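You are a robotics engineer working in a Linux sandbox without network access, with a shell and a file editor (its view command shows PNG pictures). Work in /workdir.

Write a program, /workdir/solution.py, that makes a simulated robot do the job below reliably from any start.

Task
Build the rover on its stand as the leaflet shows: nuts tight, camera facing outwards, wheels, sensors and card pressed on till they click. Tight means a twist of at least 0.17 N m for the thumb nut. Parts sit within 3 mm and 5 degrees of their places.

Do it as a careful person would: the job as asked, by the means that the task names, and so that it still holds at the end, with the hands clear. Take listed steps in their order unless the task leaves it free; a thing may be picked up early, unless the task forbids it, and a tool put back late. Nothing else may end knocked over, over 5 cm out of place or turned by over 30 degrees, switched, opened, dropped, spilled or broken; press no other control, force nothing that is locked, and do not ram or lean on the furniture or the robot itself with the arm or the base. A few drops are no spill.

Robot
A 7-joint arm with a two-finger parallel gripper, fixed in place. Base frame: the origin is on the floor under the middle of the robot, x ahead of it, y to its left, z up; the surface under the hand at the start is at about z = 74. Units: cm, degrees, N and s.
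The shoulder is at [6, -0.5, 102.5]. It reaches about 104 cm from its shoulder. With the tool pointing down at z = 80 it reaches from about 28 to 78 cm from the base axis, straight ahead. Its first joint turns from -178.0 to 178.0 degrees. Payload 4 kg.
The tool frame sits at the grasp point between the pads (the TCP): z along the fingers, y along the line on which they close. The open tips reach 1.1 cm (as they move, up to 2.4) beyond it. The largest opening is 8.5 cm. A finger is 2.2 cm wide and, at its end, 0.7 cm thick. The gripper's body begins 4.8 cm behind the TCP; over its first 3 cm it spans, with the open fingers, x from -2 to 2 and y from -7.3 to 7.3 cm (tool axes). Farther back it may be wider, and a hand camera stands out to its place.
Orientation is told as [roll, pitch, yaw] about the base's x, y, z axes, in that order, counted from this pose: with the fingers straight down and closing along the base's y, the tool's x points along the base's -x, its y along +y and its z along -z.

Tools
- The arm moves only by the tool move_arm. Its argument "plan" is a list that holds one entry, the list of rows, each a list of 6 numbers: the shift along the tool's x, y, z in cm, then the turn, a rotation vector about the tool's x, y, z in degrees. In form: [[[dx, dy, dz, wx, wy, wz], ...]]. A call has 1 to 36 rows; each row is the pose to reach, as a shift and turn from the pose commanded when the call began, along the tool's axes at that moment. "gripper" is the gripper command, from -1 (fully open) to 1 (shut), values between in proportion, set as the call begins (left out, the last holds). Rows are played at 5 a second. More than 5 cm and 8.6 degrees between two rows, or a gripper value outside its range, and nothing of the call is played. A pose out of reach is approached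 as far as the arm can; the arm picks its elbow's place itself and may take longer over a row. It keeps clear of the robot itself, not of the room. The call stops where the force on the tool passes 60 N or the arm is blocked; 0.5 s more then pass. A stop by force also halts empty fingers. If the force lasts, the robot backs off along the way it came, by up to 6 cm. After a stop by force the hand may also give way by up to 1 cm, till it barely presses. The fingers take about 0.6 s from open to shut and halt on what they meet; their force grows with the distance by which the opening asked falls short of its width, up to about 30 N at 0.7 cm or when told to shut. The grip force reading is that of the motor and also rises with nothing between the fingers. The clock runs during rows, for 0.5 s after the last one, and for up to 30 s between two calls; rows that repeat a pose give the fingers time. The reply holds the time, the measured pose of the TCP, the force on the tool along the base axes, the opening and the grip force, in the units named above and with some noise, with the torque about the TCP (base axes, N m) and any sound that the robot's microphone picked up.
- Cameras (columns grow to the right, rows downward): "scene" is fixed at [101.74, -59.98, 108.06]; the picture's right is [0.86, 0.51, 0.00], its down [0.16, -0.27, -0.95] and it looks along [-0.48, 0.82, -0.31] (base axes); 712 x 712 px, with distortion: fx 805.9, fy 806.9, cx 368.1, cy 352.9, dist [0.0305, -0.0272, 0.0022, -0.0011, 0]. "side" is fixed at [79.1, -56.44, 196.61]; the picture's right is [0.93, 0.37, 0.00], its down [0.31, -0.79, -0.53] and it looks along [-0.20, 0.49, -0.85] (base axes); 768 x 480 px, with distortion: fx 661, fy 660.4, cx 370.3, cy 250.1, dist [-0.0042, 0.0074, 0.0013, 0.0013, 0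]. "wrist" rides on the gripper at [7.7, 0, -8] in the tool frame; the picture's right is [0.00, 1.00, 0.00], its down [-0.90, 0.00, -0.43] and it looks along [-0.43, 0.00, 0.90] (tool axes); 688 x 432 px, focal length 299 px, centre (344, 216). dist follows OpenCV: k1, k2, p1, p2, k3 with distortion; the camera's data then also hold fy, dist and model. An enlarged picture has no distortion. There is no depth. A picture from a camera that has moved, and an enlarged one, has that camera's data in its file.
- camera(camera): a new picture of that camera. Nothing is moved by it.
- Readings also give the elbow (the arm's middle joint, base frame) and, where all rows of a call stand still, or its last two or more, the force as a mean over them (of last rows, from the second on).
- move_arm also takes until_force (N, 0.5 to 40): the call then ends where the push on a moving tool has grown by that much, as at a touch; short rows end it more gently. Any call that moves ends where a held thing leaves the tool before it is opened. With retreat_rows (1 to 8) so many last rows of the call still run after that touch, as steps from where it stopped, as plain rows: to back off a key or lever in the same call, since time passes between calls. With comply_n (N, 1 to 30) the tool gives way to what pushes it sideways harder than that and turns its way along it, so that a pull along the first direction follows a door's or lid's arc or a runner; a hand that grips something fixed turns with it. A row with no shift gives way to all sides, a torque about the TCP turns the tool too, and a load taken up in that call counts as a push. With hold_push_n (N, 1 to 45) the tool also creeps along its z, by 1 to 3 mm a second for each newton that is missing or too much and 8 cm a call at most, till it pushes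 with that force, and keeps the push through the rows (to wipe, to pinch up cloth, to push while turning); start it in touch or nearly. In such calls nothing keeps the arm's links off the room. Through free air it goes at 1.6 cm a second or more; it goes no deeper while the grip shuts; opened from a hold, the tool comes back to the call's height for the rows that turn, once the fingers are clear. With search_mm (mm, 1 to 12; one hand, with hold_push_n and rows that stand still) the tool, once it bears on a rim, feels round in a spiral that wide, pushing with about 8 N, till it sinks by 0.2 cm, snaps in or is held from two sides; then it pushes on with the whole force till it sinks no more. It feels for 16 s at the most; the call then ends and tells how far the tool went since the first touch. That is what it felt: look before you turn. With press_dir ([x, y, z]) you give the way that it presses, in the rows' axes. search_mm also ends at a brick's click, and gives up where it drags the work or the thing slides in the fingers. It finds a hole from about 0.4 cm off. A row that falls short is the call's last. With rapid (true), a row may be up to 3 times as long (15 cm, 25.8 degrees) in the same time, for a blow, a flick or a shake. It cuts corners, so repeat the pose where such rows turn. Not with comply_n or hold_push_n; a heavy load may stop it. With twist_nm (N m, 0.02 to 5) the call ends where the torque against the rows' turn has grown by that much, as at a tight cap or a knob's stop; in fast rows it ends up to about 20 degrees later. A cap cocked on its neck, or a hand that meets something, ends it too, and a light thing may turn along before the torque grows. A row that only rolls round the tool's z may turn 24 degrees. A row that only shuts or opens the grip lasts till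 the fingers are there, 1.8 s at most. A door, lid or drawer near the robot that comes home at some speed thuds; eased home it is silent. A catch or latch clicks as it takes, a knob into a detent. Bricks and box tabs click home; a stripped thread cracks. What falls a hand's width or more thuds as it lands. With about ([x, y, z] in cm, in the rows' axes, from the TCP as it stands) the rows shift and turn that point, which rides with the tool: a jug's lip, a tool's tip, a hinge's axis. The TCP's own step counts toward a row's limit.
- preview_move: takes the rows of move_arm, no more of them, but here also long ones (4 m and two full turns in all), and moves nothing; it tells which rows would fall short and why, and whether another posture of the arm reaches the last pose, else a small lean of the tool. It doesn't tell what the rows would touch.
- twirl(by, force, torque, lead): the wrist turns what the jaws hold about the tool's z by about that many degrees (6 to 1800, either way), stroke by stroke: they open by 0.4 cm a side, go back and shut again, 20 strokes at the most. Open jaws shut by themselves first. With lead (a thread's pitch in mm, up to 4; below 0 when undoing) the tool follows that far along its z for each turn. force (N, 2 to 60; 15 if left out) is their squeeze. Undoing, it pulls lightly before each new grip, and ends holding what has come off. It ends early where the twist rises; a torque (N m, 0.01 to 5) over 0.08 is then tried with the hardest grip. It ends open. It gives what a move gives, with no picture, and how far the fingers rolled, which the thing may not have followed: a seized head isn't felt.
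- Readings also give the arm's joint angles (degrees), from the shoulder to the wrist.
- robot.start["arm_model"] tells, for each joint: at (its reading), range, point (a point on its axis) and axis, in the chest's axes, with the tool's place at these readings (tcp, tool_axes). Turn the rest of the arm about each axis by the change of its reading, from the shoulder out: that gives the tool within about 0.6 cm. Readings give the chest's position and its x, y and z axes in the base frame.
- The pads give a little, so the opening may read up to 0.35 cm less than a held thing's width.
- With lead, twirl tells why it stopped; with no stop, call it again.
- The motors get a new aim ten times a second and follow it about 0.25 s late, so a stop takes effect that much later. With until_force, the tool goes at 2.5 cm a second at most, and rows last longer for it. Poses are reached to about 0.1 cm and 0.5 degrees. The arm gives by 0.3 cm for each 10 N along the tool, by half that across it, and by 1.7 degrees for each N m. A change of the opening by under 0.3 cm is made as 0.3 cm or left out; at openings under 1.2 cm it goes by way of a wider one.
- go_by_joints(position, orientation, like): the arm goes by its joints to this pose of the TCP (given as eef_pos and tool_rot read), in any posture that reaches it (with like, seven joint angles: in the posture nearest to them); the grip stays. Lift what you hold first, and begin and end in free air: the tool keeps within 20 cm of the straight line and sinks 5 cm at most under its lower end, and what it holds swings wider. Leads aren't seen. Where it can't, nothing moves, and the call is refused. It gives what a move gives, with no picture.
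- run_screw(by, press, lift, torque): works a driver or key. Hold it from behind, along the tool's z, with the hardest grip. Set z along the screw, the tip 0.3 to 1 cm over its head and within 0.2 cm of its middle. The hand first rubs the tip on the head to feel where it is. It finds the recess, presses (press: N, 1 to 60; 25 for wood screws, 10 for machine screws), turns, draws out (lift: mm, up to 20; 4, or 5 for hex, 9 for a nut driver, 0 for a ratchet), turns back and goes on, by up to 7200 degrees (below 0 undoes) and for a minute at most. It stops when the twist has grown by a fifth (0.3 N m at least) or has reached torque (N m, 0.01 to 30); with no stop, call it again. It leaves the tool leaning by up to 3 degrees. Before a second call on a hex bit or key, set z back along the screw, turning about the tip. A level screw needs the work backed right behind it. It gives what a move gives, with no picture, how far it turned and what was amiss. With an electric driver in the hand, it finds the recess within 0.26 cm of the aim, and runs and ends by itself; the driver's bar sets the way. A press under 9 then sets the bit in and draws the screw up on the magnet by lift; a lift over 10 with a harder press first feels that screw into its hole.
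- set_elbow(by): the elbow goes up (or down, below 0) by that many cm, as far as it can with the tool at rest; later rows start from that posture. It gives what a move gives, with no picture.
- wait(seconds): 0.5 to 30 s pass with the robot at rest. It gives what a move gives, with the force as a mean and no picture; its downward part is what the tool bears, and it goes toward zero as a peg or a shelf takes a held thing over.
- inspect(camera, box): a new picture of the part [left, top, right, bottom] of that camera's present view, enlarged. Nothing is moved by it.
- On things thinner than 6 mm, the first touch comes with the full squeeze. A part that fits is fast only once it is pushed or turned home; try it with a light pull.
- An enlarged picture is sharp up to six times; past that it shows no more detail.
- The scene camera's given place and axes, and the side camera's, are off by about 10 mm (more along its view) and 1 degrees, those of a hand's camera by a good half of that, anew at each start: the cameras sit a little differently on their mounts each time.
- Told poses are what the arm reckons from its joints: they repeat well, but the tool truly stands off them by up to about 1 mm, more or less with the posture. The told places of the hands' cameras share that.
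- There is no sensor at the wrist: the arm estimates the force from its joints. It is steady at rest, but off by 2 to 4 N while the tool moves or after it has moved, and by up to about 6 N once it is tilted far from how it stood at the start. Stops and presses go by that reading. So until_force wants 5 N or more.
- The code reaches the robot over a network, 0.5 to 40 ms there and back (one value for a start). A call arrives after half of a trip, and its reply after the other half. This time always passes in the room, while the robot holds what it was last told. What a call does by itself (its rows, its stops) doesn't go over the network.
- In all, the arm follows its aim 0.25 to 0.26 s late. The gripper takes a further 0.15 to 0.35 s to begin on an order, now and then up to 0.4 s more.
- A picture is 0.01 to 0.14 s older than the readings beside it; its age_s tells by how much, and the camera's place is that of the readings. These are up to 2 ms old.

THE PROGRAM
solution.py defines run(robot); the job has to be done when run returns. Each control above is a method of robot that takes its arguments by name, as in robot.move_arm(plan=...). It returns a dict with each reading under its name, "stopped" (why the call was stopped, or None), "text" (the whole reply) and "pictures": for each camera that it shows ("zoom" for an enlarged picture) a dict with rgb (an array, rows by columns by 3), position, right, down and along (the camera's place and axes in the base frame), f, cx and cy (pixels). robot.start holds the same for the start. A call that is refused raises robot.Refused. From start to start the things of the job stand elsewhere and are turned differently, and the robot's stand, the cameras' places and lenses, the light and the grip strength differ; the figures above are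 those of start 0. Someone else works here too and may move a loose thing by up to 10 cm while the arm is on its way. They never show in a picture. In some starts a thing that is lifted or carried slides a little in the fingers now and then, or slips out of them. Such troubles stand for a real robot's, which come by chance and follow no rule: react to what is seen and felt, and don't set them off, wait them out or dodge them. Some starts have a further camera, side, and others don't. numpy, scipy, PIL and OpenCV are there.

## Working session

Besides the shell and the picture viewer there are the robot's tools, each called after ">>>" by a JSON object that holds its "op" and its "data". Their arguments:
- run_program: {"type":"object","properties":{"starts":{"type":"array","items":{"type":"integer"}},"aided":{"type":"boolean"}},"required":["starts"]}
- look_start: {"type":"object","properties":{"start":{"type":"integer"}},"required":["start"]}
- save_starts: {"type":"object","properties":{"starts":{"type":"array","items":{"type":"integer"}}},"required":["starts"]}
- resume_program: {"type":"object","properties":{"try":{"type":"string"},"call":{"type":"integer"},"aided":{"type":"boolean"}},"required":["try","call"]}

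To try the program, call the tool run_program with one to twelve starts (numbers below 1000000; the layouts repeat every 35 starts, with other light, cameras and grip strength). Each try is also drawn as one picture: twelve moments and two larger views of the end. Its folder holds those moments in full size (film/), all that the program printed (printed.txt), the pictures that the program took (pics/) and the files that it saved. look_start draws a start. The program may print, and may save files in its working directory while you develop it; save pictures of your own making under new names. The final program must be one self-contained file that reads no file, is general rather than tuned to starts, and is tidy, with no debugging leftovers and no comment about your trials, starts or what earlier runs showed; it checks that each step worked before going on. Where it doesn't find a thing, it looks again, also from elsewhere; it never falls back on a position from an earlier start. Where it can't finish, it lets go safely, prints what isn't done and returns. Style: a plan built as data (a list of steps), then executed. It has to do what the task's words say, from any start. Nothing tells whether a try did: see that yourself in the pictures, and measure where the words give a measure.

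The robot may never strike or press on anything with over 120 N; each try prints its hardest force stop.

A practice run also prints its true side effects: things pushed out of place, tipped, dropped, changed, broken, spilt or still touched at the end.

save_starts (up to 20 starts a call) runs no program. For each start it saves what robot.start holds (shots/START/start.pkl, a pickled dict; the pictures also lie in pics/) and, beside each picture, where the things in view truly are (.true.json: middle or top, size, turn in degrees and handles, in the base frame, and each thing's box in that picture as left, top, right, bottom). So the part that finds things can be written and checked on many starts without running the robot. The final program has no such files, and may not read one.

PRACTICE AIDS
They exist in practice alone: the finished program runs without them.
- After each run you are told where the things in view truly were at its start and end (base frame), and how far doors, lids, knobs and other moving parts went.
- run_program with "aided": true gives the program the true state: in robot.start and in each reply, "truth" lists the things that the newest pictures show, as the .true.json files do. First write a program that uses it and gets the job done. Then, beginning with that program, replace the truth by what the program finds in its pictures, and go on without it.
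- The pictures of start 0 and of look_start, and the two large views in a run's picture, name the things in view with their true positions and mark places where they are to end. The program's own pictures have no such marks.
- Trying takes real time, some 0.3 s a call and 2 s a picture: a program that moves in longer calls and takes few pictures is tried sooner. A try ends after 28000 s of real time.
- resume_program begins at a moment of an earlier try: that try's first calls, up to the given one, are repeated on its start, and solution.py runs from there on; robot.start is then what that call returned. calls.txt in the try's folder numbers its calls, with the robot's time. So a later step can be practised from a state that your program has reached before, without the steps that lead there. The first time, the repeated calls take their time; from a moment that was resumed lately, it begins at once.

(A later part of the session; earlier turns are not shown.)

```bash
cd /workdir && cat src/35_search.py
```

```text
# ---------------------------------------------------------------- finding things

def looked_up(maps, which, pixels):
    columns, rows = np.moveaxis(np.rint(pixels).astype(int), -1, 0)
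    return maps[which, rows.clip(0, maps.shape[1] - 1), columns.clip(0, maps.shape[2] - 1)]


def colour_score(view, shape, pose):
    """From 0 to 1: how far the shape's visible faces have their colours in the picture."""
    faces = view.faces_of(shape, pose)
    colours = faces[:, 6].astype(int)
    weights = np.bincount(colours)[colours] ** -0.5
    pixels = view.project(carry(pose, faces[:, :3]))
    glare = (looked_up(view.rgb[None], 0, pixels) > 245).sum(1) > 1
    hits = looked_up(view.colours, colours, pixels) | glare & (colours != DARK)
    return float(weights @ hits / (weights.sum() + 0.1))


def shown(view, thing):
    """The share of the thing that lies within the picture."""
    return float(view.holds(view.project(carry(thing.pose, thinned(thing.shape.cloud, 100)))).mean())


def in_sight(view, thing, others=()):
    """The share of the thing that lies within the picture, hidden neither by its screens nor by the others."""
    points, eye = thinned(thing.cloud, 60), view.camera[:3, 3]
    screens = view.screens + [(other.shape, other.pose) for other in others]
    hidden = [shape.hides(carry(inverse(pose), points), carry(inverse(pose), eye)) for shape, pose in screens]
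    return float(np.mean(view.holds(view.project(points)) & ~np.any(hidden, 0)))


def likeness(views, thing):
    """From 0 to 1: how much the pictures look like the thing."""
    shares = np.array([shown(view, thing) for view in views]) ** 2
    scores = [edge_score(view, thing.shape, thing.pose) * colour_score(view, thing.shape, thing.pose) if share else 0
              for view, share in zip(views, shares)]
    return float(shares @ scores / (shares.sum() + 0.01))


def refitted(views, thing, usual=LYING, unusual=FREE):
    """The thing as the pictures show it; it is given the unusual freedom only if that fits clearly better."""
    tries = [Thing(thing.kind, fit(views, thing.shape, thing.pose, usual, (0.6, 0.3, 0.15, 0.07)))]
    tries += [Thing(thing.kind, fit(views, thing.shape, tries[0].pose, unusual, (reach, 0.3, 0.15, 0.07)))
              for reach in (0.3, 0.7) if unusual]
    scores = [likeness(views, guess) for guess in tries]
    best = int(np.argmax(np.array(scores) - 0.08 * (np.arange(len(tries)) > 0)))
    pose = tries[best].pose
    if len(thing.kind.symmetries) > 4:
        pose = pose @ turn(Z * -step_between(np.eye(4), inverse(thing.pose) @ pose)[5])
    return pose, scores[best]


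def coarse_mask(view, mask, level, known, allowed):
    """The mask at a quarter of its size, where it shows neither known things nor forbidden places; and its pixels."""
    mask = cv2.resize(mask.astype(np.float32), None, fx=0.25, fy=0.25, interpolation=cv2.INTER_AREA)
    pixels = 4 * np.indices(mask.shape[::-1]).T + 1.5
    for shape, pose in [(thing.shape, thing.pose) for thing in known] + view.screens:
        for piece in shape.pieces:
            corners = np.rint(view.project(carry(pose, piece)) / 4 - 0.4).astype(np.int32)
            cv2.fillConvexPoly(mask, cv2.convexHull(corners), 0)
    return mask * allowed(view.on_level(pixels.reshape(-1, 2), level)).reshape(mask.shape), pixels


def largest_patch(mask):
    """The border of the mask's largest solid patch."""
    mask = cv2.morphologyEx((mask > 0.5).astype(np.uint8), cv2.MORPH_OPEN, np.ones((5, 5)))
    borders = cv2.findContours(mask, cv2.RETR_EXTERNAL, cv2.CHAIN_APPROX_NONE)[0]
    return max(borders, key=cv2.contourArea)[:, 0] if borders else np.zeros((0, 2), int)


def front_edge(border, width):
    """A frame on the longest straight stretch of the border's near half, with x pointing away from the robot."""
    stretches = []
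    for yaw in heading(border.mean(0)) + np.arange(-50, 50, 0.5):
        frame = shift(*border.mean(0)) @ turn(Z * yaw)
        back, aside, _ = carry(inverse(frame), border).T
        stretch, depth = max(((aside[abs(back - depth) < width], depth) for depth in np.linspace(back.min(), 0, 150)),
                             key=lambda entry: len(entry[0]))
        stretches.append((len(stretch), frame @ shift(depth, np.median(stretch))))
    return max(stretches, key=lambda entry: entry[0])[1]


def table_in(views, level):
    """A tall box over the table top, if that shows."""
    borders = [(view, largest_patch(view.colours[TABLE])) for view in views]
    rim = np.vstack([view.on_level(border, level) for view, border in borders])
    within = np.concatenate([view.holds(border) for view, border in borders])
    if within.sum() < 100:
        return None
    frame = front_edge(rim[within], 0.5)
    back, aside, _ = carry(inverse(frame), rim).T
    return Shape(500).prism(between(0, back.max(), *np.percentile(aside[back > 0], (1, 99))), -500, 500, TABLE, frame)


def find_leaflet(view, level, allowed):
    """The leaflet, if it shows: the largest patch that covers the table, with its straight foot in front."""
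    mask, pixels = coarse_mask(view, ~view.colours[TABLE], level, [], allowed)
    columns, rows = largest_patch(mask).T
    if not len(rows):
        return []
    foot = front_edge(view.on_level(pixels[rows, columns], level), 0.7)
    guesses = [Thing(LEAFLET, fit([view], LEAFLET.shape, foot @ shift(y=y), LYING, (2, 1, 0.5)))
               for y in (-6, -3, 0, 3, 6)]
    best = max(guesses, key=lambda guess: likeness([view], guess))
    best.score = likeness([view], best)
    return [best] if likeness([view], best) > 0.15 else []


def seeds(view, kind, level, known, allowed):
    """Places over the level where the picture has much of the kind's colour, with how much."""
    height = level + 1.3 * min(kind.shape.middle[2], 2)
    scale = view.focal / norm(view.on_level(view.size / 2, height) - view.camera[:3, 3]) / 4
    mask, pixels = coarse_mask(view, view.colours[kind.colour], level, known, allowed)
    radius = kind.shape.radius * scale
    mask, around = (cv2.GaussianBlur(mask, (0, 0), k * radius, borderType=cv2.BORDER_CONSTANT) for k in (0.25, 1.5))
    mask *= 1 - 0.6 * around
    for _ in range(12):
        _, most, _, pixel = cv2.minMaxLoc(mask)
        if most > 0.2:
            cv2.circle(mask, pixel, int(0.9 * radius) + 1, 0, -1)
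            yield most, view, view.on_level(pixels[pixel[::-1]], height)


def rough_scores(view, edges, faces, pose, width, pixels_of):
    """How well a shape's samples suit the picture to within so many pixels, at each place that pixels_of gives."""
    across = view.outline(edges, pose)[1]
    ways = np.rint(np.arctan2(across[:, 1], across[:, 0]) * 8 / np.pi).astype(int) % 8
    by_edges = looked_up(view.widened_ridges(round(width)), ways, pixels_of(carry(pose, edges[:, :3])))
    by_colour = looked_up(view.colours, faces[:, 6].astype(int), pixels_of(carry(pose, faces[:, :3])))
    return by_edges @ edges[:, 13] / (255 * edges[:, 13].sum()) * by_colour.mean(1)


def matches_near(view, kind, up, spot, level, most=3):
    """The likeliest resting poses round a spot, by trying a grid of places and turns."""
    shape, pitch = kind.shape, kind.shape.radius / 9
    grid = np.c_[np.mgrid[-6:7, -6:7].reshape(2, -1).T * pitch, np.zeros(169)]
    width = 0.6 * pitch * view.focal / norm(spot - view.camera[:3, 3])
    repeats = sum(np.allclose(symmetry[:3, :3] @ up, up) for symmetry in kind.symmetries)
    found = []
    for yaw in range(0, 360 // repeats, 15 if repeats > 4 else 10):
        pose = shift(*spot[:2], level) @ turn(Z * yaw) @ kind.resting(up)
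        edges, faces = view.edges_of(shape, pose, 160), view.faces_of(shape, pose, 90)
        if len(edges) >= 10 and len(faces) >= 3:
            scores = rough_scores(view, edges, faces, pose, width, lambda points: view.project(points + grid[:, None]))
            found.append((scores.max(), yaw, shift(*grid[scores.argmax()]) @ pose))
    chosen = []
    for score, yaw, pose in sorted(found, key=lambda entry: -entry[0]):
        if score > 0.2 and all(abs(wrapped((yaw - other) * repeats)) > 25 * repeats for other, _ in chosen):
            chosen.append((yaw, pose))
    reaches = np.geomspace(1.5 * pitch, max(0.15, 0.2 * pitch), 3)
    return [Thing(kind, fit([view], shape, pose, LYING, reaches)) for _, pose in chosen[:most]]


def clashes(thing, others):
    """Whether the thing would share its room with one of the others."""
    points = carry(thing.pose, thinned(thing.shape.cloud, 150))
    return any(norm(thing.middle - other.middle) < thing.shape.radius + other.shape.radius
               and np.mean([other.distance(points - Z * drop) < 0.15 for drop in (0, 0.5, 1, 2)], 1).max() > 0.25
               for other in others)


def search(views, kind, count, level, known, allowed, ups, least):
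    """Up to count things of a kind, at allowed places and apart from the known things; the likeliest first."""
    spots = [seed for view in views for seed in seeds(view, kind, level, known, allowed)]
    scored, found = [], []
    for _, view, spot in sorted(spots, key=lambda seed: -seed[0])[:14 + 6 * count]:
        for thing in (thing for up in ups for thing in matches_near(view, kind, up, spot, level)):
            if likeness([view], thing) > 0.7 * least and allowed(thing.middle[None])[0]:
                others = [other for other in views if other is view or shown(other, thing) > 0.7]
                scores = [likeness([other], Thing(kind, fit([other], kind.shape, thing.pose))) for other in others]
                scored.append((np.mean(scores) * max(shown(other, thing) for other in others) ** 0.3, thing))
    for score, thing in sorted(scored, key=lambda entry: -entry[0]):
        if score > least and len(found) < count and not clashes(thing, known + found):
            thing.score = score
            found.append(thing)
    return found


def glimpses(view, kind, height, known):
    """Rough poses at about that height, any way up, in which the picture may show a new thing; with their scores."""
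    shape, eye, middle = kind.shape, view.camera[:3, 3], view.on_level(view.size / 2, height)
    explained = np.zeros(view.rgb.shape[:2], np.uint8)
    for thing in known:
        columns, rows = np.rint(view.outline(view.edges_of(thing.shape, thing.pose, 3000), thing.pose)[0]).astype(int).T
        explained[rows, columns] = 1
    view = copy.copy(view)
    view.screens, view.ridges = [], view.ridges * (1 - cv2.dilate(explained, np.ones((5, 5))))
    pitch = shape.radius / 8 * view.focal / norm(middle - eye)
    spots = np.mgrid[:view.size[0]:pitch, :view.size[1]:pitch].reshape(2, -1).T
    promise = np.stack([cv2.blur(np.float32(mask), (round(9 * pitch),) * 2)
                        for mask in (view.colours[kind.colour], view.ridges.max(0) > 100)])
    promise = looked_up(promise, 0, spots).clip(0, 0.3) * looked_up(promise, 1, spots)
    offsets = spots[np.argsort(-promise)[:min(600, np.count_nonzero(promise > 0.003))]] - view.size / 2
    for aspect in kind.aspects if len(offsets) else ():
        facing = turn(swing(aspect, eye - middle)) @ shift(*-shape.middle)
        poses = [shift(*middle) @ turn(unit(eye - middle) * angle) @ facing for angle in range(0, 360, 12)]
        edges, faces = view.edges_of(shape, poses[0], 110), view.faces_of(shape, poses[0], 50)
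        scores = np.array([rough_scores(view, edges, faces, pose, 0.7 * pitch,
                                        lambda points: view.project(points) + offsets[:, None]) for pose in poses])
        for best in np.argsort(-scores.max(1))[:3]:
            place = view.on_level(view.size / 2 + offsets[scores[best].argmax()], height)
            yield scores[best].max(), shift(*eye) @ turn(swing(middle - eye, place - eye)) @ shift(*-eye) @ poses[best]


def rests(thing, level, known):
    """Whether the thing lies on the table or on known things, without sinking into them."""
    clearance = min([thing.cloud[:, 2].min() - level] + [other.distance(thing.cloud).min() for other in known]
                    + [thing.distance(np.vstack([other.cloud, other.middle])).min()
                       for other in known if other.kind is thing.kind])
    return -0.3 < clearance < 0.5


def find_tumbled(views, kind, level, known, least=0.3):
    """A thing of the kind that may lean on others or lie on them, if the pictures show one."""
    screened = [copy.copy(view) for view in views]
    for view in screened:
        view.screens = view.screens + [(thing.shape, thing.pose) for thing in known if shown(view, thing)]
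    found = []
    for view in views:
        rough = [glimpse for height in (1.5, 5.5, 9.5) for glimpse in glimpses(view, kind, level + height, known)]
        reaches = np.geomspace(0.25 * kind.shape.radius, 0.12, 4)
        guesses = [Thing(kind, fit([view], kind.shape, pose, FREE, reaches))
                   for _, pose in sorted(rough, key=lambda glimpse: -glimpse[0])[:60]]
        for guess in sorted(guesses, key=lambda guess: -likeness([view], guess))[:8]:
            others = [other for other in screened if shown(other, guess) > 0.5] or [view]
            ray = unit(guess.middle - view.camera[:3, 3])
            tries = [Thing(kind, fit(others, kind.shape, shift(*ray * depth) @ guess.pose, FREE, (0.6, 0.3, 0.2, 0.1)))
                     for depth in (-1.5, 0, 1.5)]
            found += [(likeness(others, thing), thing) for thing in tries if rests(thing, level, known)]
        found.sort(key=lambda entry: -entry[0])
        if found and found[0][0] > least + 0.15:
            break
    return [thing for score, thing in found[:1] if score > least]
```

```bash
cd /workdir && cat src/30_vision.py src/40_arm.py
```

```text
# ---------------------------------------------------------------- fitting models to pictures

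TOLD_MOUNT = np.array([[0, -0.90256, -0.43056, 7.7], [1, 0, 0, 0], [0, -0.43056, 0.90256, -8], [0, 0, 0, 1]])


class View:
    """A picture of the hand camera, the tool's pose for it and the camera's mount on the tool."""

    def __init__(self, picture, mount, cast=None):
        self.rgb = picture["rgb"]
        self.focal, self.centre = picture["f"], np.array([picture["cx"], picture["cy"]]) - 0.5
        self.size = np.array(self.rgb.shape[1::-1])
        told = shift(*picture["position"])
        told[:3, :3] = Rotation.from_matrix(np.c_[picture["right"], picture["down"], picture["along"]]).as_matrix()
        self.tool, self.mount = told @ inverse(TOLD_MOUNT), mount
        self.screens = []  # (shape, pose) of what may stand in the way of the sight
        tones = np.log(self.smoothed() + 30)
        vivid = 1.7 * tones - 0.7 * tones.mean(2, keepdims=True)
        self.slopes = [cv2.Sobel(vivid, cv2.CV_32F, dx, 1 - dx, scale=1 / 8) for dx in (1, 0)]
        self.grain = max(0.004, float(np.median(np.linalg.norm(self.slopes[0][::4, ::4], axis=2))))
        self.cast = cast or self.table_hue()

    def smoothed(self):
        return cv2.GaussianBlur(self.rgb.astype(np.float32), (0, 0), 0.8)

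    def hues(self):
        """Warmth, greenness and brightness of each pixel."""
        red, green, blue = cv2.split(np.log(self.smoothed() + 8))
        return red - blue, green - (red + blue) / 2, np.maximum(np.maximum(red, green), blue)

    def table_hue(self):
        """Warmth and greenness of the table, the warmest large bright surface; all colours are judged by it."""
        warm, green, bright = self.hues()
        lit = (bright > np.percentile(bright, 90) - 0.5) & (self.rgb.max(2) < 250)
        counts, warmths = np.histogram(warm[lit], np.arange(-0.3, 0.7, 0.02))
        beige = lit & (abs(warm - warmths[:-1][counts >= 0.3 * counts.max()].max()) < 0.06)
        return (float(np.median(warm[beige])), float(np.median(green[beige]))) if beige.any() else (0.2, 0.04)

    def colours(self):
        """For each of the kit's colours, the pixels that may have it."""
        warm, green, bright = self.hues()
        warm, green, bright = warm - self.cast[0], green - self.cast[1], bright - np.percentile(bright, 80)
        grey = (warm > -0.4) & (warm < -0.06) & (abs(green + 0.03) < 0.07)
        dark = (bright < -0.95) & (abs(warm + 0.1) < 0.6) & (green < 0.12) | grey & (bright < -0.3)
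        return np.stack([
            warm < -0.38,
            (green < -0.13) & (warm > 0.1),
            (warm > 0.5) & (green > -0.1) & (green < 0.17 * warm),
            (warm > 0.15) & (green > 0.1) & (green > 0.19 * warm) & (green < 0.8 * warm),
            (green > 0.1) & (green > warm + 0.1),
            dark,
            grey & (bright > -0.85),
            grey | dark,
            (warm > 0.1) & (warm < 0.65) & (abs(green) < 0.2 * warm) & (bright > -0.9),
            (abs(warm) < 0.075) & (abs(green) < 0.04) & (bright > -0.85),
            (abs(warm) < 0.4) & (abs(green + 0.05) < 0.1) & (bright > -1.7),
        ])

    def ridges(self):
        """For eight directions across an edge, how clearly each pixel lies on such an edge, from 0 to 255."""
        by_x, by_y = self.slopes
        xx, xy, yy = (by_x * by_x).sum(2), (by_x * by_y).sum(2), (by_y * by_y).sum(2)
        angles = np.arange(8, dtype=np.float32) * np.float32(np.pi / 8)
        steep = [np.sqrt(abs(xx * c * c + 2 * xy * c * s + yy * s * s)) for c, s in zip(np.cos(angles), np.sin(angles))]
        clears = (np.maximum(steep[k] - 1.5 * steep[k - 4] - self.grain, 0) for k in range(8))
        return np.stack([(255 * clear / (clear + 4 * self.grain + 0.016)).astype(np.uint8) for clear in clears])

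    @functools.lru_cache(maxsize=3)
    def widened_ridges(self, radius):
        square = np.ones((2 * radius + 1,) * 2, np.uint8)
        return np.stack([cv2.blur(cv2.dilate(ridge, square), (radius | 1,) * 2) for ridge in self.ridges])

    @property
    def camera(self):
        return self.tool @ self.mount

    def pixels(self, seen):
        """Pixels of points that are told in the camera's frame."""
        return self.centre + self.focal * seen[..., :2] / np.maximum(seen[..., 2:], 0.5)

    def project(self, points):
        return self.pixels(carry(inverse(self.camera), points))

    def on_level(self, pixels, height):
        """Where the rays of the pixels meet a level plane."""
        flat = (np.asarray(pixels, float) - self.centre) / self.focal
        rays = np.concatenate([flat, np.ones_like(flat[..., :1])], -1) @ self.camera[:3, :3].T
        return self.camera[:3, 3] + rays * (height - self.camera[2, 3]) / np.minimum(rays[..., 2:], -0.05)

    def holds(self, pixels, border=2):
        return ((pixels > border) & (pixels < self.size - 1 - border)).all(-1)

    def sees(self, shape, pose, points):
        """Which of the shape's own points are in the picture and not hidden."""
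        eye, placed = self.camera[:3, 3], carry(pose, points)
        seen = self.holds(self.project(placed))
        seen[seen] = ~shape.hides(points[seen], carry(inverse(pose), eye))
        for screen, screen_pose in self.screens:
            back = inverse(screen_pose)
            seen[seen] = ~screen.hides(carry(back, placed[seen]), carry(back, eye), margin=0.04)
        return seen

    def edges_of(self, shape, pose, most=700):
        edges = shape.edges
        sight = unit(carry(inverse(pose), self.camera[:3, 3]) - edges[:, :3])
        first, second = (edges[:, 6:9] * sight).sum(1), (edges[:, 9:12] * sight).sum(1)
        edges = thinned(edges[np.where(edges[:, 12] > 0, first * second < 0, np.maximum(first, second) > 0.1)], most)
        return edges[self.sees(shape, pose, edges[:, :3])]

    def faces_of(self, shape, pose, most=300):
        faces = shape.faces
        sight = unit(carry(inverse(pose), self.camera[:3, 3]) - faces[:, :3])
        faces = thinned(faces[(faces[:, 3:6] * sight).sum(1) > 0.35], most)
        faces[(faces[:, 6] == PALE) & (faces[:, 3:6] @ pose[2, :3] < 0.7), 6] = SHEEN  # lit by what is near
        return faces[self.sees(shape, pose, faces[:, :3] + 0.05 * faces[:, 3:6])]

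    def outline(self, edges, pose):
        """Pixels of edge samples and the picture's directions across them."""
        pixels = self.project(carry(pose, edges[:, :3]))
        along = unit(self.project(carry(pose, edges[:, :3] + 0.01 * edges[:, 3:6])) - pixels)
        return pixels, along[:, ::-1] * (1, -1)


def thinned(rows, most):
    return rows if len(rows) <= most else rows[np.linspace(0, len(rows) - 1, most).astype(int)]


def sampled(image, pixels):
    grid = pixels.astype(np.float32)
    return cv2.remap(image, grid[..., 0], grid[..., 1], cv2.INTER_LINEAR, borderMode=cv2.BORDER_REPLICATE)


class EdgeMatch:
    """For each visible edge sample of a posed shape, the picture's edges within reach of it."""

    def __init__(self, view, shape, pose, reach):
        self.view, self.edges = view, view.edges_of(shape, pose)
        if not len(self.edges):
            self.edges = shape.edges[:1] * np.r_[np.ones(13), 0]
        self.scale = view.focal / max(3.0, carry(inverse(view.camera) @ pose, shape.middle)[2])
        self.origins, self.across = view.outline(self.edges, pose)
        span = int(np.clip(reach * self.scale, 3, 40)) + 1
        steps = np.arange(-span, span + 1)
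        line = self.origins[:, None] + steps[:, None] * self.across[:, None]
        aside = 1.3 * (self.across[:, ::-1] * (1, -1))[:, None]
        by_x, by_y = (sum(sampled(slope, line + k * aside) for k in (-1, 0, 1)) / 3 for slope in view.slopes)
        cos, sin = self.across[:, :1, None], self.across[:, 1:, None]
        steep = np.linalg.norm(by_x * cos + by_y * sin, axis=2)
        askew = np.linalg.norm(by_x * sin - by_y * cos, axis=2)[:, 1:-1]
        before, here, after = steep[:, :-2], steep[:, 1:-1], steep[:, 2:]
        clear = np.maximum(here - 1.5 * askew - view.grain, 0) * ((here >= before) & (here > after))
        places = steps[1:-1] + np.clip((after - before) / (2 * (2 * here - before - after) + 1e-9), -0.5, 0.5)
        best = np.argsort(-clear, axis=1)[:, :3]
        clear = np.take_along_axis(clear, best, 1)
        self.places = np.take_along_axis(places, best, 1)
        self.strengths = clear / (clear + 2 * view.grain + 0.008)

    def offsets(self, in_camera):
        """How far the samples have moved across their edges, for a pose told in the camera's frame."""
        return ((self.view.pixels(carry(in_camera, self.edges[:, :3])) - self.origins) * self.across).sum(1)

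    def gaps(self, offsets, tolerance):
        """The way to each sample's likeliest edge, in pixels, and the trust in it."""
        gaps = self.places - offsets[:, None]
        trust = self.strengths * np.exp(-0.5 * (gaps / max(0.9, tolerance * self.scale)) ** 2)
        pick = np.arange(len(gaps)), trust.argmax(1)
        return gaps[pick], trust[pick] * self.edges[:, 13]


def adjust(matches, in_cameras, values, spreads, tolerances):
    """Robust least squares over values, expected near zero; in_cameras(values) gives each match's pose."""
    def offsets(at):
        return [match.offsets(pose) for match, pose in zip(matches, in_cameras(at))]

    prior = np.diag(1 / np.square(spreads))
    base = np.concatenate(offsets(values))
    rates = np.stack([(np.concatenate(offsets(values + step)) - base) / 1e-3
                      for step in 1e-3 * np.eye(len(values))], 1)
    for tolerance in tolerances:
        gaps, trust = np.concatenate([match.gaps(now, tolerance) for match, now in zip(matches, offsets(values))], 1)
        weighted = rates.T * trust * 0.1
        values = values + np.linalg.solve(weighted @ rates + prior, weighted @ gaps - prior @ values)
    return values


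LYING = (3, 3, 0.003, 0.02, 0.02, 30)  # spreads of a pose's six values
FREE = (3, 3, 3, 30, 30, 30)
SEATED = (0.1, 0.1, 0.03, 0.02, 0.02, 0.3)
GRIPPED = (0.3, 0.1, 0.002, 0.1, 0.1, 1)  # these two in the tool's frame
SLIDING = (1, 0.1, 1, 1, 10, 3)


def fit(views, shape, pose, spreads=LYING, reaches=(0.4, 0.2, 0.08)):
    """The pose near the given one whose edges agree best with the pictures."""
    centred, back = pose @ shift(*shape.middle), shift(*-shape.middle)
    cameras = [inverse(view.camera) for view in views]
    step = np.zeros(6)
    for reach in reaches:
        matches = [EdgeMatch(view, shape, nudged(centred, step) @ back, reach) for view in views]
        step = adjust(matches, lambda at: [camera @ nudged(centred, at) @ back for camera in cameras],
                      step, spreads, reach * np.array([0.6, 0.6, 0.45, 0.35, 0.25, 0.25]))
    return nudged(centred, step) @ back


def edge_score(view, shape, pose, tolerance=0.04):
    """From 0 to 1: how much of the shape's visible outline the picture shows."""
    match = EdgeMatch(view, shape, pose, 2 * tolerance)
    trust = match.gaps(np.zeros(len(match.edges)), tolerance)[1]
    return float(trust.sum() / (match.edges[:, 13].sum() + 3))


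# ---------------------------------------------------------------- the arm

POINTING_DOWN = np.diag([-1.0, 1.0, -1.0, 1.0])
FULL_OPENING = 8.5
STEEPEST = 62  # the most that the tool leans


class Trouble(Exception):
    """Something did not go as planned; it may be tried again."""


class NoWay(Trouble):
    """The arm can't get to a pose."""


class Arm:
    """Moves the tool to poses of the base frame, and takes the hand camera's pictures."""

    def __init__(self, robot):
        self.robot, self.reply = robot, robot.start
        joints = np.array(robot.start["arm_model"]["point"])
        self.shoulder = np.r_[joints[0, :2], joints[1, 2]] + robot.start["chest position"]
        self.upper_arm, self.forearm = norm(joints[3] - joints[1]), norm(joints[5] - joints[3])
        self.hand = norm(joints[5] - robot.start["arm_model"]["tcp"])
        self.whole_picture = robot.start["pictures"]["wrist"]
        self.mount, self.cast = TOLD_MOUNT, None
        self.bias = np.zeros(3)  # the tool's place as the pictures tell it, less its reading
        self.aim = self.pose
        self.twist = self.polar(self.pose)[3]
        self.clicks = 0

    @property
    def pose(self):
        pose = shift(*(self.reply["eef_pos"] + self.bias))
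        pose[:3, :3] = Rotation.from_euler("xyz", self.reply["tool_rot"], degrees=True).as_matrix()
        return pose @ POINTING_DOWN

    @property
    def opening(self):
        return self.reply["grip_width"]

    @property
    def is_contorted(self):
        """Whether the elbow has swung far aside or the wrist has rolled over."""
        return np.abs(self.reply["joint angles"])[[2, 4]].max() > 70

    def polar(self, pose):
        """Radius, bearing and height about the shoulder, the wrist's twist, and the tool's lean."""
        out, lean = pose[:3, 3] - self.shoulder, swing(-Z, pose[:3, 2])
        bearing = heading(out)
        twist = wrapped(heading((turn(-lean) @ pose)[:3, 0]) - bearing)
        return np.r_[norm(out[:2]), bearing, pose[2, 3], twist, carry(turn(-Z * bearing), lean)[:2]]

    def from_polar(self, radius, bearing, height, twist=0.0, lean_left=0.0, lean_in=0.0):
        return (shift(*self.shoulder[:2], height) @ turn(Z * bearing) @ shift(radius)
                @ turn((lean_left, lean_in, 0)) @ turn(Z * (twist + 180)) @ POINTING_DOWN)

    def slack(self, pose):
        """About how many cm the pose lies inside what the arm reaches with its elbow up."""
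        wrist = pose[:3, 3] - self.hand * pose[:3, 2] - self.shoulder
        span = norm(wrist)
        slack = min(self.upper_arm + self.forearm - 0.8 - span, span - 27)
        if slack < 0:
            return slack
        along = (span ** 2 + self.upper_arm ** 2 - self.forearm ** 2) / (2 * span)
        upward = unit(Z - wrist * wrist[2] / span ** 2)
        elbow = along * wrist / span + np.sqrt(self.upper_arm ** 2 - along ** 2) * upward
        return min(slack, (110 - angle_between(wrist - elbow, pose[:3, 2])) / 3)

    def call(self, control, aim=None, **arguments):
        """Runs a control of the robot and keeps track of the pose that it is told to hold."""
        try:
            self.reply = getattr(self.robot, control)(**arguments)
        except self.robot.Refused as refusal:
            raise Trouble(f"{control} was refused: {refusal}") from refusal
        self.aim = self.pose if aim is None or self.reply["stopped"] else aim
        distance, angle = apart(self.pose, self.aim)
        if (distance > 0.2 or angle > 1) and "until_force" not in arguments and norm(self.reply["contact_force"]) < 8:
            self.aim = self.pose
        self.twist += wrapped(self.polar(self.aim)[3] - self.twist)
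        self.clicks += any(sound in str(self.reply.get("heard")) for sound in ("snap", "click"))
        return self.reply

    def follow(self, poses, opening=None, **options):
        """Plays the poses as rows; tells whether the last one was reached."""
        if opening is not None:
            options["gripper"] = float(np.clip(1 - 2 * opening / FULL_OPENING, -1, 1))
        for first in range(0, len(poses), 20):
            chunk, back = poses[first:first + 20], inverse(self.aim)
            rows = [step_between(np.eye(4), back @ pose).tolist() for pose in chunk]
            self.call("move_arm", chunk[-1], plan=[rows], **options)
            distance, angle = apart(self.pose, chunk[-1])
            if self.reply["stopped"] or distance > 0.8 or angle > 3:
                return False
        return True

    def line(self, goal, pace=3.0, settle=0, **options):
        """Goes straight to the goal, by at most pace cm a row."""
        step = step_between(self.aim, goal)
        count = int(max(norm(step[:3]) / pace, norm(step[3:]) / 7)) + 1
        return self.follow([nudged(self.aim, step * min(1, (k + 1) / count)) for k in range(count + settle)], **options)

    def push(self, goal, pace, force):
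        """Goes towards the goal till the push has grown by the force, and ends without pressing."""
        self.line(goal, pace, until_force=force)
        if not self.reply["stopped"] and apart(self.pose, self.aim)[0] > 0.2:
            self.follow([self.pose] * 2)

    def trim(self, goal, within, way=np.zeros(3)):
        """Takes out the little by which the tool stands off the goal; along the way it doesn't matter."""
        for _ in range(2):
            error = step_between(self.pose, goal)
            if norm(error[:3] - way * (way @ error[:3])) < within and norm(error[3:]) < 0.6:
                break
            self.follow([nudged(self.aim, 0.6 * error)] * 2)
        if apart(self.pose, goal)[0] < 0.2:
            self.aim = goal

    def arc(self, start, goal, pace):
        """Poses on a way round the shoulder that keeps the wrist's twist within its range."""
        first, last = self.polar(start), self.polar(goal)
        first[3] = self.twist + wrapped(first[3] - self.twist)
        if abs(last[3]) > 165 and abs(first[3] - last[3]) > 300:
            last[3] -= 360 * np.sign(last[3])
        fine = [self.from_polar(*values) for values in np.linspace(first, last, 21)]
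        count = int(20 * np.max([np.divide(apart(*pair), (pace, 7.5)) for pair in zip(fine, fine[1:])])) + 1
        return [self.from_polar(*values) for values in np.linspace(first, last, count + 1)[1:]]

    def unwind(self, bearing, height):
        """Goes by the joints to a pose that looks out over the table, with the elbow upright."""
        for aside in (0, 7, -7, 15, -15):
            goal = self.from_polar(42, bearing + aside, height, 0, 0, -38)
            angles = Rotation.from_matrix((goal @ POINTING_DOWN)[:3, :3]).as_euler("xyz", degrees=True)
            with contextlib.suppress(Trouble):
                self.call("go_by_joints", goal, position=(goal[:3, 3] - self.bias).tolist(),
                          orientation=angles.tolist(), like=[bearing, 15, 0, 90, 0, 60, 0])
                self.twist = self.polar(self.aim)[3]
                return
        raise Trouble("the arm can't be brought into its usual posture")

    def grip(self, opening):
        self.follow([self.aim] * 3, opening)

    def look(self, points=None, margin=1.0):
        """A picture, enlarged to the given points and a margin round them."""
        if points is None:
            picture = self.robot.camera(camera="wrist")["pictures"]["wrist"]
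        else:
            whole = self.whole_picture
            size = np.array(whole["rgb"].shape[1::-1])
            seen = carry(inverse(self.pose @ self.mount), points)
            depths = np.maximum(seen[:, 2:], 4)
            low, high = ((whole["f"] * (seen[:, :2] + side * margin) / depths + (whole["cx"], whole["cy"]))
                         .clip(0, size) for side in BOTH)
            low, high = low.min(0), high.max(0)
            half = size / 2 * np.clip(((high - low) / size).max(), 0.2, 1)
            middle = ((low + high) / 2).clip(half, size - half)
            box = np.r_[middle - half, middle + half].round().astype(int).tolist()
            picture = self.robot.inspect(camera="wrist", box=box)["pictures"]["zoom"]
        view = View(picture, self.mount, self.cast)
        drift = view.tool[:3, 3] - self.pose[:3, 3]
        self.bias, self.aim = self.bias + drift, shift(*drift) @ self.aim
        view.screens.append((hand_shape(round(self.opening, 1), whole=False), view.tool))
        return view
```

```bash
cd /workdir && cat src/50_bench.py
```

```text
# ---------------------------------------------------------------- the bench

class Bench:
    """Knows what stands where, and moves the hand about without touching it."""

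    def __init__(self, arm):
        self.arm, self.level, self.table = arm, 74.0, None
        self.things = []
        self.phantoms = []  # things that a closer look did not bear out
        self.vanished = []  # things that were missed in passing
        self.held, self.in_hand = None, None  # the thing in the fingers, and its pose in the tool's frame

    def all(self, kind):
        return [thing for thing in self.things if thing.kind is kind]

    def missing(self):
        return [kind for kind in KINDS if kind.grips and len(self.all(kind)) < kind.count]

    def others(self, *left_out):
        return [thing for thing in self.things if thing is not self.held and thing not in left_out]

    def cloud(self, *left_out):
        return np.vstack([np.zeros((0, 3))] + [thing.cloud for thing in self.others(*left_out)])

    def on_table(self, points):
        """Which points are over the table, and neither at the leaflet's foot nor behind it."""
        inside = self.table.distance(points * (1, 1, 0)) < -0.5
        for leaflet in self.all(LEAFLET):
            back, aside, _ = carry(inverse(leaflet.pose), points).T
            inside &= (back < -0.7) | (abs(aside) > 21.8)
        return inside

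    # ---- moving about

    def is_free(self, tool, cloud, margin):
        bodies = [(hand_shape(round(self.arm.opening, 1)), tool)]
        bodies += [(self.held.shape, tool @ self.in_hand)] if self.held else []
        return all(min(lowest(*body) - self.level, gap(*body, cloud, margin + 1)) > margin for body in bodies)

    def way_to(self, goal):
        """Free poses from over the tool to over the goal, no higher than is needed."""
        arm, cloud = self.arm, self.cloud()
        heights = sorted(itertools.product((0, 1.5, 3, 5, 7, 10, 13, 17, 22, 30), repeat=2), key=sum)
        for margin, (rise, sink) in itertools.product((1.2, 0.5), heights):
            way = [shift(z=rise) @ arm.aim]
            way += arm.arc(way[0], shift(z=sink) @ goal, 2.2 if self.held else 4)
            halves = [nudged(a, step_between(a, b) / 2) for a, b in zip(way, way[1:])]
            least = min(-0.7, arm.slack(arm.aim) - 0.3)
            if all(arm.slack(pose) > least and self.is_free(pose, cloud, margin) for pose in way[::-1] + halves):
                return way
        raise NoWay("there is no free way")

    def go(self, goal):
        """Goes up, across and down to the goal; tells whether the joints allowed it."""
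        arm, way = self.arm, self.way_to(goal)
        arrived = ((apart(arm.aim, way[0])[0] < 0.1 or arm.line(way[0])) and arm.follow(way[1:] + way[-1:])
                   and (apart(way[-1], goal)[0] < 0.1 or arm.line(goal, 1.5, settle=1)))
        if arm.reply["stopped"]:
            raise Trouble(f"the arm did not arrive: {arm.reply['stopped']}")
        return arrived

    def straighten(self):
        """Goes up into free air and brings the joints back into their usual posture."""
        arm = self.arm
        _, bearing, _, twist, *_ = arm.polar(arm.aim)
        for _ in range(10):
            if self.go(arm.from_polar(46, bearing, self.level + 34, twist, 0, -20)):
                break
        if arm.pose[2, 3] > self.level + 25:
            arm.unwind(bearing, self.level + 44)

    def travel(self, goal):
        if self.arm.is_contorted and not self.held or not self.go(goal):
            self.straighten()
            if not self.go(goal):
                raise NoWay("the arm falls short")

    def viewpoint(self, spot, distance, twist=0, slant=0):
        """A pose from which the hand camera has a clear sight of the spot, or at least points at it."""
        arm, cloud, blind = self.arm, self.cloud(), []
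        screens = [thing for thing in self.others() if thing.distance(spot[None])[0] > 0.5]
        choices = itertools.product((0, 3, 6, 10, 15), (0, -15, 15, -30, -45, -55), (0, 90, -90, 180))
        for more, lean, turned in sorted(choices, key=lambda choice: np.abs(choice) @ (1 / 3, 1 / 15, 1 / 50)):
            tool = arm.from_polar(0, heading(spot - arm.shoulder), 0, twist + turned, 0, lean) @ turn(-Y * slant)
            tool[:3, 3] = spot - tool[:3, :3] @ (5.8 - 0.24 * (distance + more), 0, distance + more)
            if angle_between(tool[:3, 2], -Z) < STEEPEST and arm.slack(tool) > 1 and self.is_free(tool, cloud, 2):
                if not any(thing.hides(spot[None], (tool @ arm.mount)[:3, 3])[0] for thing in screens):
                    return tool
                blind.append(tool)
        if not blind:
            raise Trouble("there is no place to look from")
        return blind[0]

    def look(self, points=None, margin=1.0, at=()):
        """A picture for measuring the things in at; all others may stand in their way."""
        view = self.arm.look(points, margin)
        if self.held:
            self.held.pose = view.tool @ self.in_hand
        view.screens += [(thing.shape, thing.pose) for thing in self.things
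                         if at and thing not in at and shown(view, thing)]
        return view

    def study(self, spot, radius, at=()):
        """Close pictures of a spot from three sides."""
        views = []
        for twist, slant in ((-90, 22), (0, 5), (90, 22)):
            self.travel(self.viewpoint(spot, 7 + radius, twist, slant))
            views.append(self.look(spot[None], radius, at))
        return views

    def measure(self, thing, views, unusual=FREE):
        """Brings the thing's pose up to date; tells how much the pictures look like it."""
        kind, (pose, score) = thing.kind, refitted(views, thing, unusual=unusual)
        for reversal in kind.reversals if unusual else ():
            other, other_score = refitted(views, Thing(kind, thing.pose @ reversal))
            if other_score > score + 0.04:
                pose, score = other, other_score
        sunk = self.level - lowest(thing.shape, pose)
        if sunk > 0.08:
            pose, score = refitted(views, Thing(kind, shift(z=sunk) @ pose), unusual=None)
        thing.pose = pose
        return score

    def is_gone(self, thing, view):
        """Whether the thing ought to show in the present view, yet neither that nor an enlargement shows it."""
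        return (in_sight(view, thing, self.others(thing)) > 0.75 and self.measure(thing, [view], None) < 0.2
                and self.measure(thing, [self.look(thing.cloud, 2, [thing])], None) < 0.2)

    # ---- finding things

    def find_table(self):
        """Looks from high up, first towards what the hand sees of the table and then towards the table's middle."""
        arm, views = self.arm, []
        patch = table_in([arm.look()], self.level)
        bearing = heading((patch.middle if patch else arm.pose[:3, 3]) - arm.shoulder)
        for _ in range(6):
            arm.unwind(bearing, self.level + 44)
            arm.grip(FULL_OPENING)
            arm.cast = None
            views.append(arm.look())
            self.table, arm.cast = table_in(views, self.level), views[-1].cast
            bearing, before = heading(self.table.middle - arm.shoulder) if self.table else bearing + 50, bearing
            if abs(bearing - before) < 6 + 2 * len(views):
                return views
        raise Trouble("the table was not found")

    def add_from(self, views, kinds, any_way_up=False, least=0.25):
        for kind in kinds:
            missing = kind.count - len(self.all(kind))
            if missing:
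                ups = kind.ups if any_way_up or kind in (LIDAR, CAMERA) else kind.ups[:1]
                known = self.others() + [phantom for phantom in self.phantoms if phantom.kind is kind]
                self.things += search(views, kind, missing, self.level, known, self.on_table, ups, least)

    def add_tumbled(self, views):
        for kind in self.missing():
            self.things += find_tumbled(views, kind, self.level, self.others())

    def review(self):
        """Brings the loose things in view up to date, and looks there for those that are gone.

        A thing that has been found again where it was missed is merely hard to see.
        """
        view = self.look()
        for thing in [thing for thing in self.others() if not thing.fitted and thing.kind is not LEAFLET]:
            if not any(other.kind is thing.kind and norm(other.middle - thing.middle) < 1 for other in self.vanished):
                if self.is_gone(thing, view):
                    self.things.remove(thing)
                    self.vanished.append(thing)
        self.add_from([view], KINDS, True, 0.32)

    def seek(self, spot):
        """Looks for missing parts round the spot, then on the rover, and then all over the table."""
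        for place, twist in ((spot, 0), (self.all(STAND)[0].middle, 170)):
            if self.missing():
                self.travel(self.viewpoint(place, 20, twist))
                self.arm.grip(FULL_OPENING)
                self.review()
            if self.missing():
                views = self.study(place + 2 * Z, 11)
                self.add_from(views, self.missing(), True, 0.32)
                self.add_tumbled(views)
        for offset in (0, 12):
            if self.missing():
                views = self.fan(offset)
                self.add_from(views, KINDS, True)
                self.add_tumbled(views)
                self.phantoms = []

    def calibrate(self):
        """Finds the camera's true mount, and the stand's exact pose, from views all round the stand."""
        arm, stand, matches = self.arm, self.all(STAND)[0], []
        top = carry(stand.pose, (0, 0, 3))
        for twist, lean in ((0, 0), (-90, 0), (-90, 40), (-170, 0), (90, 0), (90, -40)):
            tool = arm.from_polar(0, heading(top - arm.shoulder), 0, twist, lean)
            tool[:3, 3] = top - tool[:3, :3] @ (1.5, 0, 13 if lean else 9)
            self.travel(tool)
            view = self.look(stand.cloud, 1.5)
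            poses = [fit([view], stand.shape, guess.pose, FREE, (1, 0.6, 0.4, 0.2, 0.1)) for z in range(-2, 3)
                     for guess in matches_near(view, STAND, Z, stand.middle, self.level + z, most=1)]
            scores = [edge_score(view, stand.shape, pose) for pose in poses]
            if scores and max(scores) > 0.45:
                matches.append(EdgeMatch(view, stand.shape, poses[int(np.argmax(scores))], 0.08))
        if len(matches) < 5:
            raise Trouble("the stand could not be measured")
        values = adjust(matches, lambda at: [inverse(match.view.tool @ nudged(TOLD_MOUNT, at[:6]))
                                             @ nudged(stand.pose, at[6:]) for match in matches],
                        np.zeros(12), (1, 1, 1, 1, 1, 1, 3, 3, 1, 0.05, 0.05, 9), np.geomspace(3, 0.04, 12))
        arm.mount, stand.pose = nudged(TOLD_MOUNT, values[:6]), nudged(stand.pose, values[6:])
        self.level, stand.fitted = stand.pose[2, 3], True

    def fan(self, offset=0):
        """Pictures of all the table that is within reach."""
        arm, views = self.arm, []
        ahead = heading(self.table.middle - arm.shoulder) + offset
        for radius, aside, lean in ((57, -15, -33), (57, -46, -33), (42, -40, -8), (42, 0, -8), (42, 40, -8),
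                                    (57, 46, -33), (57, 15, -33)):
            self.travel(arm.from_polar(radius, ahead + aside, self.level + 35, 0, 0, lean))
            views.append(self.look(carry(arm.pose, [(14, 0, 30), (-18, 0, 30)]), 0))
        return views

    def survey(self):
        """Finds the table, the leaflet, the stand and the parts."""
        overviews = self.find_table()
        self.things = find_leaflet(overviews[-1], self.level, self.on_table)
        self.add_from(overviews[-1:], [STAND])
        if not self.all(STAND):
            self.add_from(self.fan(), [STAND])
        if not self.all(STAND):
            raise Trouble("the stand was not found")
        self.calibrate()
        for view in overviews:
            view.mount = self.arm.mount
        self.table, self.things = table_in(overviews, self.level), self.all(STAND)
        self.things += find_leaflet(overviews[-1], self.level, self.on_table)
        for offset, least in ((0, 0.3), (12, 0.3), (-12, 0.22)):
            self.add_from(self.fan(offset), KINDS, offset != 0, least)
            if not self.missing():
                return
```

```bash
cd /workdir && cat src/60_hand.py
```

```text
# ---------------------------------------------------------------- taking things up and putting them down

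def around(cloud, thing):
    """The points that a hand at the thing might meet."""
    offsets = cloud - thing.middle
    return cloud[np.linalg.norm(offsets[:, :2], axis=1) < thing.shape.radius + 9 + 3 * offsets[:, 2]]


class Handler(Bench):
    """Chooses grips, takes things up, and puts them down for another grip."""

    def __init__(self, arm):
        super().__init__(arm)
        self.grip, self.width = None, 0.0  # the latest grip, and the opening that was read in it
        self.mishaps = []  # poses of the tool in which a grip has failed

    @property
    def rover(self):
        return Thing(ROVER, self.all(STAND)[0].pose)

    # ---- choosing a grip

    def strain(self, tool, grip, cloud, steepest=STEEPEST):
        """How awkward it is to grip or let go with the tool there; infinite if it can't be done."""
        lean = angle_between(tool[:3, 2], -Z)
        if lean > steepest or lowest(hand_shape(grip.width), tool) < self.level + 0.06:
            return np.inf
        hand, out = hand_shape(round(grip.width + 0.8, 1)), grip.way_out(tool)
        slack, room = min(self.arm.slack(tool), self.arm.slack(shift(z=5) @ tool)), 1
        for back, up in ((0, 0), (1.2, 0), (3, 0), (3, 2), (3, 4.5)):
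            room = gap(hand, shift(*out * back + up * Z) @ tool, cloud, room) if slack > 0 else 0
            if room < 0.05:
                return np.inf
        headroom = gap(WRIST, tool, cloud, 4) - 0.5
        if headroom <= 0:
            return np.inf
        failures = sum(np.less(apart(tool, mishap), (1.5, 20)).all() for mishap in self.mishaps)
        return ((lean / 30) ** 2 + 0.3 * (self.arm.polar(tool)[3] / 180) ** 2 + max(0, 3 - slack) / 2
                + 0.4 / room + 2 / headroom + 10 * failures)

    def strains(self, kind, poses, cloud, steepest=STEEPEST):
        """The strain for each pose (rows) and each of the kind's grips (columns)."""
        near = around(cloud, Thing(kind, poses[0]))
        return np.array([[self.strain(pose @ grip.tool, grip, near, steepest) for grip in kind.grips]
                         for pose in poses])

    def least_strain(self, thing):
        return self.strains(thing.kind, thing.kind.alike(thing.pose), self.cloud(thing)).min()

    def makeshift(self, thing, limit):
        """The best grip from any side, if its strain is under the limit."""
        kind, cloud, best = thing.kind, around(self.cloud(thing), thing), None
        for shallowness, grip in zip(np.linspace(0, 6, len(kind.makeshifts)), kind.makeshifts):
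            for symmetry in kind.symmetries if shallowness + 1 < limit else ():
                strain = shallowness + self.strain(thing.pose @ symmetry @ grip.tool, grip, cloud)
                if strain < limit:
                    best, limit = Grip(symmetry @ grip.tool, grip.width, head_on=True), strain
        return best

    def free_spot(self, thing):
        """A place on the table within easy reach, out of the rover's way and far from everything but the thing."""
        ahead, size = heading(self.table.middle - self.arm.shoulder), thing.shape.radius
        spots = np.array([self.arm.from_polar(radius, ahead + aside, self.level)[:3, 3]
                          for radius in range(40, 69, 2) for aside in range(-66, 67, 2)])
        cloud = thinned(self.cloud(thing), 3000)[:, :2]
        room = np.minimum([np.linalg.norm(cloud - spot[:2], axis=1).min() for spot in spots],
                          -self.table.distance(spots * (1, 1, 0)) - 2) - size
        from_rover = self.rover.distance(spots + 4 * Z) - size
        way = np.linalg.norm(spots - thing.middle, axis=1)
        return spots[np.argmax(room.clip(max=7) + 5 * room.clip(max=2) + from_rover.clip(max=10.5) - 0.03 * way)]

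    def resting_poses(self, thing):
        spot = self.free_spot(thing)
        return [shift(*spot) @ yaw @ thing.kind.resting(up) for up in thing.kind.ups for yaw in spins(8)]

    def route(self, thing, at_goal):
        """The grip to take, and the pose to put the thing down in if no one grip takes it to its goal.

        at_goal holds the strain of each grip there. The thing is given that of its like poses which the grip is for.
        """
        kind, cloud = thing.kind, self.cloud(thing)
        here = self.strains(kind, kind.alike(thing.pose), cloud)
        onward, stops = at_goal[None], [None]
        if (here + at_goal).min() > 12:
            stops += self.resting_poses(thing)
            taking, leaving = (np.array([self.strains(kind, kind.alike(shift(z=drop) @ stop), cloud).min(0)
                                         for stop in stops[1:]]) for drop in (0, 0.5))
            for _ in range(3):
                further = (taking[:, None] + onward).min((1, 2))
                onward = np.vstack([at_goal, np.minimum(taking, leaving + 8) + further[:, None] + 8])
        total = here[:, None] + onward
        if np.isinf(total.min()):
            raise Trouble(f"no grip takes the {kind.name} to its goal")
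        like, stop, grip = np.unravel_index(total.argmin(), total.shape)
        thing.pose = kind.alike(thing.pose)[like]
        return kind.grips[grip], stops[stop]

    # ---- gripping and letting go

    def move(self, goal, pace, **options):
        if not self.arm.line(goal, pace, **options):
            raise Trouble(f"the arm did not arrive: {self.arm.reply['stopped']}")

    def approach(self, tool, offset):
        """Travels to just off a pose of the tool; one that the arm can't get to counts as a mishap."""
        try:
            self.travel(shift(*offset) @ tool)
        except NoWay:
            self.mishaps.append(tool)
            raise

    def clearance(self, thing, grip, tool):
        """How far the tool has to go out of the grip till the fingers are clear of the thing."""
        out = grip.way_out(tool)
        return (thing.cloud @ out).max() - lowest(hand_shape(grip.width), tool, out)

    def grasp(self, thing, grip, views):
        """Goes to the thing, looks at it once more and closes the fingers on it."""
        arm, tool, expected = self.arm, thing.pose @ grip.tool, thing.pose
        out, clearance = grip.way_out(tool), self.clearance(thing, grip, tool)
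        arm.grip(grip.width + 0.8)
        self.approach(tool, out * (clearance + 1.4))
        view = self.look(thing.cloud, 1.2, [thing])
        self.measure(thing, views + [view])
        if (likeness([view], thing) < 0.2 * min(1, 2 * in_sight(view, thing))
                or np.greater(apart(thing.pose, expected), (1, 20)).any()):
            raise Trouble(f"the {thing.kind.name} is not where it was")
        tool = thing.pose @ grip.tool
        outside = shift(*out * (clearance + 0.7)) @ tool
        arm.line(outside, 1)
        if any(arm.line(tool, 0.35, until_force=6) for _ in range(2)):  # one stop may be the reading's noise
            arm.trim(tool, 0.1)
            self.in_hand = inverse(arm.pose) @ thing.pose
            self.in_hand[1, 3] = inverse(grip.tool)[1, 3]
            arm.grip(max(0, grip.width - 1.1))
            if -0.5 < arm.opening - grip.width < 0.25:
                self.held, self.grip, self.width = thing, grip, arm.opening
                return
            arm.grip(grip.width + 0.8)
        self.mishaps.append(tool)
        arm.line(outside, 0.7)
        raise Trouble(f"the fingers did not get hold of the {thing.kind.name}")

    def pick(self, thing, grip, views):
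        """Grips the thing and lifts it; from under something else it is drawn out sideways."""
        self.grasp(thing, grip, views)
        cloud, tool = around(self.cloud(), thing), self.arm.aim
        lifts = [1.8 * Z] + [lift for length in (2, 3.5, 5, 7) for lift in (
            -length * tool[:3, 2], *(length * spin[:3, 0] + 0.3 * Z for spin in spins(12)))]

        def room(lift):
            way = [lift * share for share in (0.3, 0.6, 1)] + [lift + up * Z for up in range(1, 11)]
            return min(gap(shape, shift(*offset) @ pose, cloud, 0.5) for offset in way
                       for shape, pose in ((thing.shape, thing.pose), (hand_shape(grip.width), tool)))

        enough = min(0.3, gap(thing.shape, thing.pose, cloud), gap(hand_shape(grip.width), tool, cloud)) - 0.1
        lift = next((lift for lift in lifts if room(lift) > enough), None)
        self.move(shift(*max(lifts, key=room) if lift is None else lift) @ tool, 0.6)

    def is_holding(self):
        return self.held is not None and self.arm.opening > self.width - 0.45

    def check_hold(self):
        if not self.is_holding():
            raise Trouble(f"the {self.held.kind.name} slipped out")

    def check_grasp(self):
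        """Measures how the held thing sits in the fingers; tells whether it could be made out."""
        self.check_hold()
        thing = Thing(self.held.kind, self.in_hand)
        view = copy.copy(self.look(carry(self.arm.pose, thing.cloud), 0.8))
        view.tool, view.screens = np.eye(4), [(view.screens[0][0], np.eye(4))]
        pose, score = refitted([view], thing, GRIPPED, SLIDING)
        for x, z, tilt in itertools.product((0, -0.6, 0.6), (0, 0.6), (0, -20, 20)) if score < 0.35 else ():
            guess = nudged(turn(Y * tilt) @ self.in_hand, (x, 0, z, 0, 0, 0))
            other, other_score = refitted([view], Thing(thing.kind, guess), SLIDING, None)
            if other_score > score + 0.08:
                pose, score = other, other_score
        if score > 0.25:
            self.in_hand = pose
        return score > 0.25

    def let_go(self):
        self.held.pose, self.held = self.arm.pose @ self.in_hand, None
        self.arm.grip(self.width + 0.9)

    def lift_off(self, thing):
        """Takes the open fingers clear of the thing."""
        tool = self.arm.aim
        self.move(shift(*self.grip.way_out(tool) * (self.clearance(thing, self.grip, tool) + 2)) @ tool, 0.7)

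    def put_down(self, poses):
        """Sets the held thing down in the handiest of the resting poses, the early ones for choice."""
        thing, cloud, back = self.held, self.cloud(), inverse(self.in_hand)
        choices = [(min(self.strain(shift(z=drop) @ like @ back, self.grip, cloud) + 15 * drop for drop in (0.5, 2))
                    + 0.1 * rank, (like @ back)[2, 2], like)
                   for rank, pose in enumerate(poses) for like in thing.kind.alike(pose)]
        pose = min(choices, key=lambda choice: choice[:2])[2]
        self.approach(pose @ back, Z * (2 + max(0, self.level - lowest(hand_shape(self.grip.width), pose @ back))))
        doubt = 0.05 if self.check_grasp() else 1
        tool = pose @ inverse(self.in_hand)
        tool = shift(z=max(0, self.level + 0.15 - lowest(hand_shape(self.grip.width), tool))) @ tool
        self.move(shift(z=0.4 + doubt) @ tool, 0.5)
        self.arm.push(shift(z=-doubt) @ tool, 0.15, 5)
        self.let_go()
        self.lift_off(thing)
        thing.pose = pose

    def empty_hand(self):
        """Sets down what the hand still holds; a thing that has left it is forgotten."""
        if self.is_holding():
            self.put_down(self.resting_poses(self.held))
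        elif self.held:
            self.things.remove(self.held)
            self.let_go()
            self.arm.line(shift(z=8) @ self.arm.aim, 1)

    # ---- taking things

    def examine(self, thing):
        """Close pictures of the thing, which is measured by them; none if it or a neighbour has gone."""
        self.travel(self.viewpoint(thing.middle, 8 + thing.shape.radius))
        self.arm.grip(FULL_OPENING)
        missing = self.missing()
        self.review()
        if thing in self.things and set(self.missing()) <= set(missing):
            views = [self.look(thing.cloud, 1.2, [thing])]
            if self.measure(thing, views) > 0.38 and thing.kind.is_resting(shift(z=-self.level) @ thing.pose):
                return views
            views += self.study(thing.middle, thing.shape.radius + 2, [thing])
            if self.measure(thing, views) < 0.45:
                guesses = [thing] + find_tumbled(views, thing.kind, self.level, self.others(thing))
                thing.pose = max(guesses, key=lambda guess: likeness(views, guess)).pose
            if likeness(views, thing) > 0.24:
                return views
            self.things.remove(thing)
            self.phantoms.append(thing)
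        self.seek(thing.middle)
        return []

    def take(self, thing, at_goal):
        """Takes the thing up, or does what has to come first; tells whether it is held in a grip for its goal."""
        views = self.examine(thing)
        if not views:
            return False
        strain = self.least_strain(thing)
        makeshift = self.makeshift(thing, strain - 6) if strain > 10 else None
        if makeshift:
            self.pick(thing, makeshift, views)
            self.put_down(self.resting_poses(thing))
        elif np.isinf(strain):
            self.set_aside(self.hindrance(thing))
        else:
            grip, stop = self.route(thing, at_goal)
            self.pick(thing, grip, views)
            if stop is not None:
                self.put_down([stop])
        return self.held is thing

    def hindrance(self, thing):
        """The nearest loose part that can be taken away from beside the thing."""
        for other in sorted(self.others(thing), key=lambda other: other.distance(thing.cloud).min())[:3]:
            if other.kind.grips and not other.fitted and other.distance(thing.cloud).min() < 4:
                if np.isfinite(self.least_strain(other)):
                    return other
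        raise Trouble(f"the {thing.kind.name} can't be gripped where it lies")

    def set_aside(self, thing):
        """Takes the thing to a free place."""
        stops = self.resting_poses(thing)[:8]
        if self.take(thing, self.strains(thing.kind, stops, self.cloud(thing)).min(0)):
            self.put_down(stops)
```

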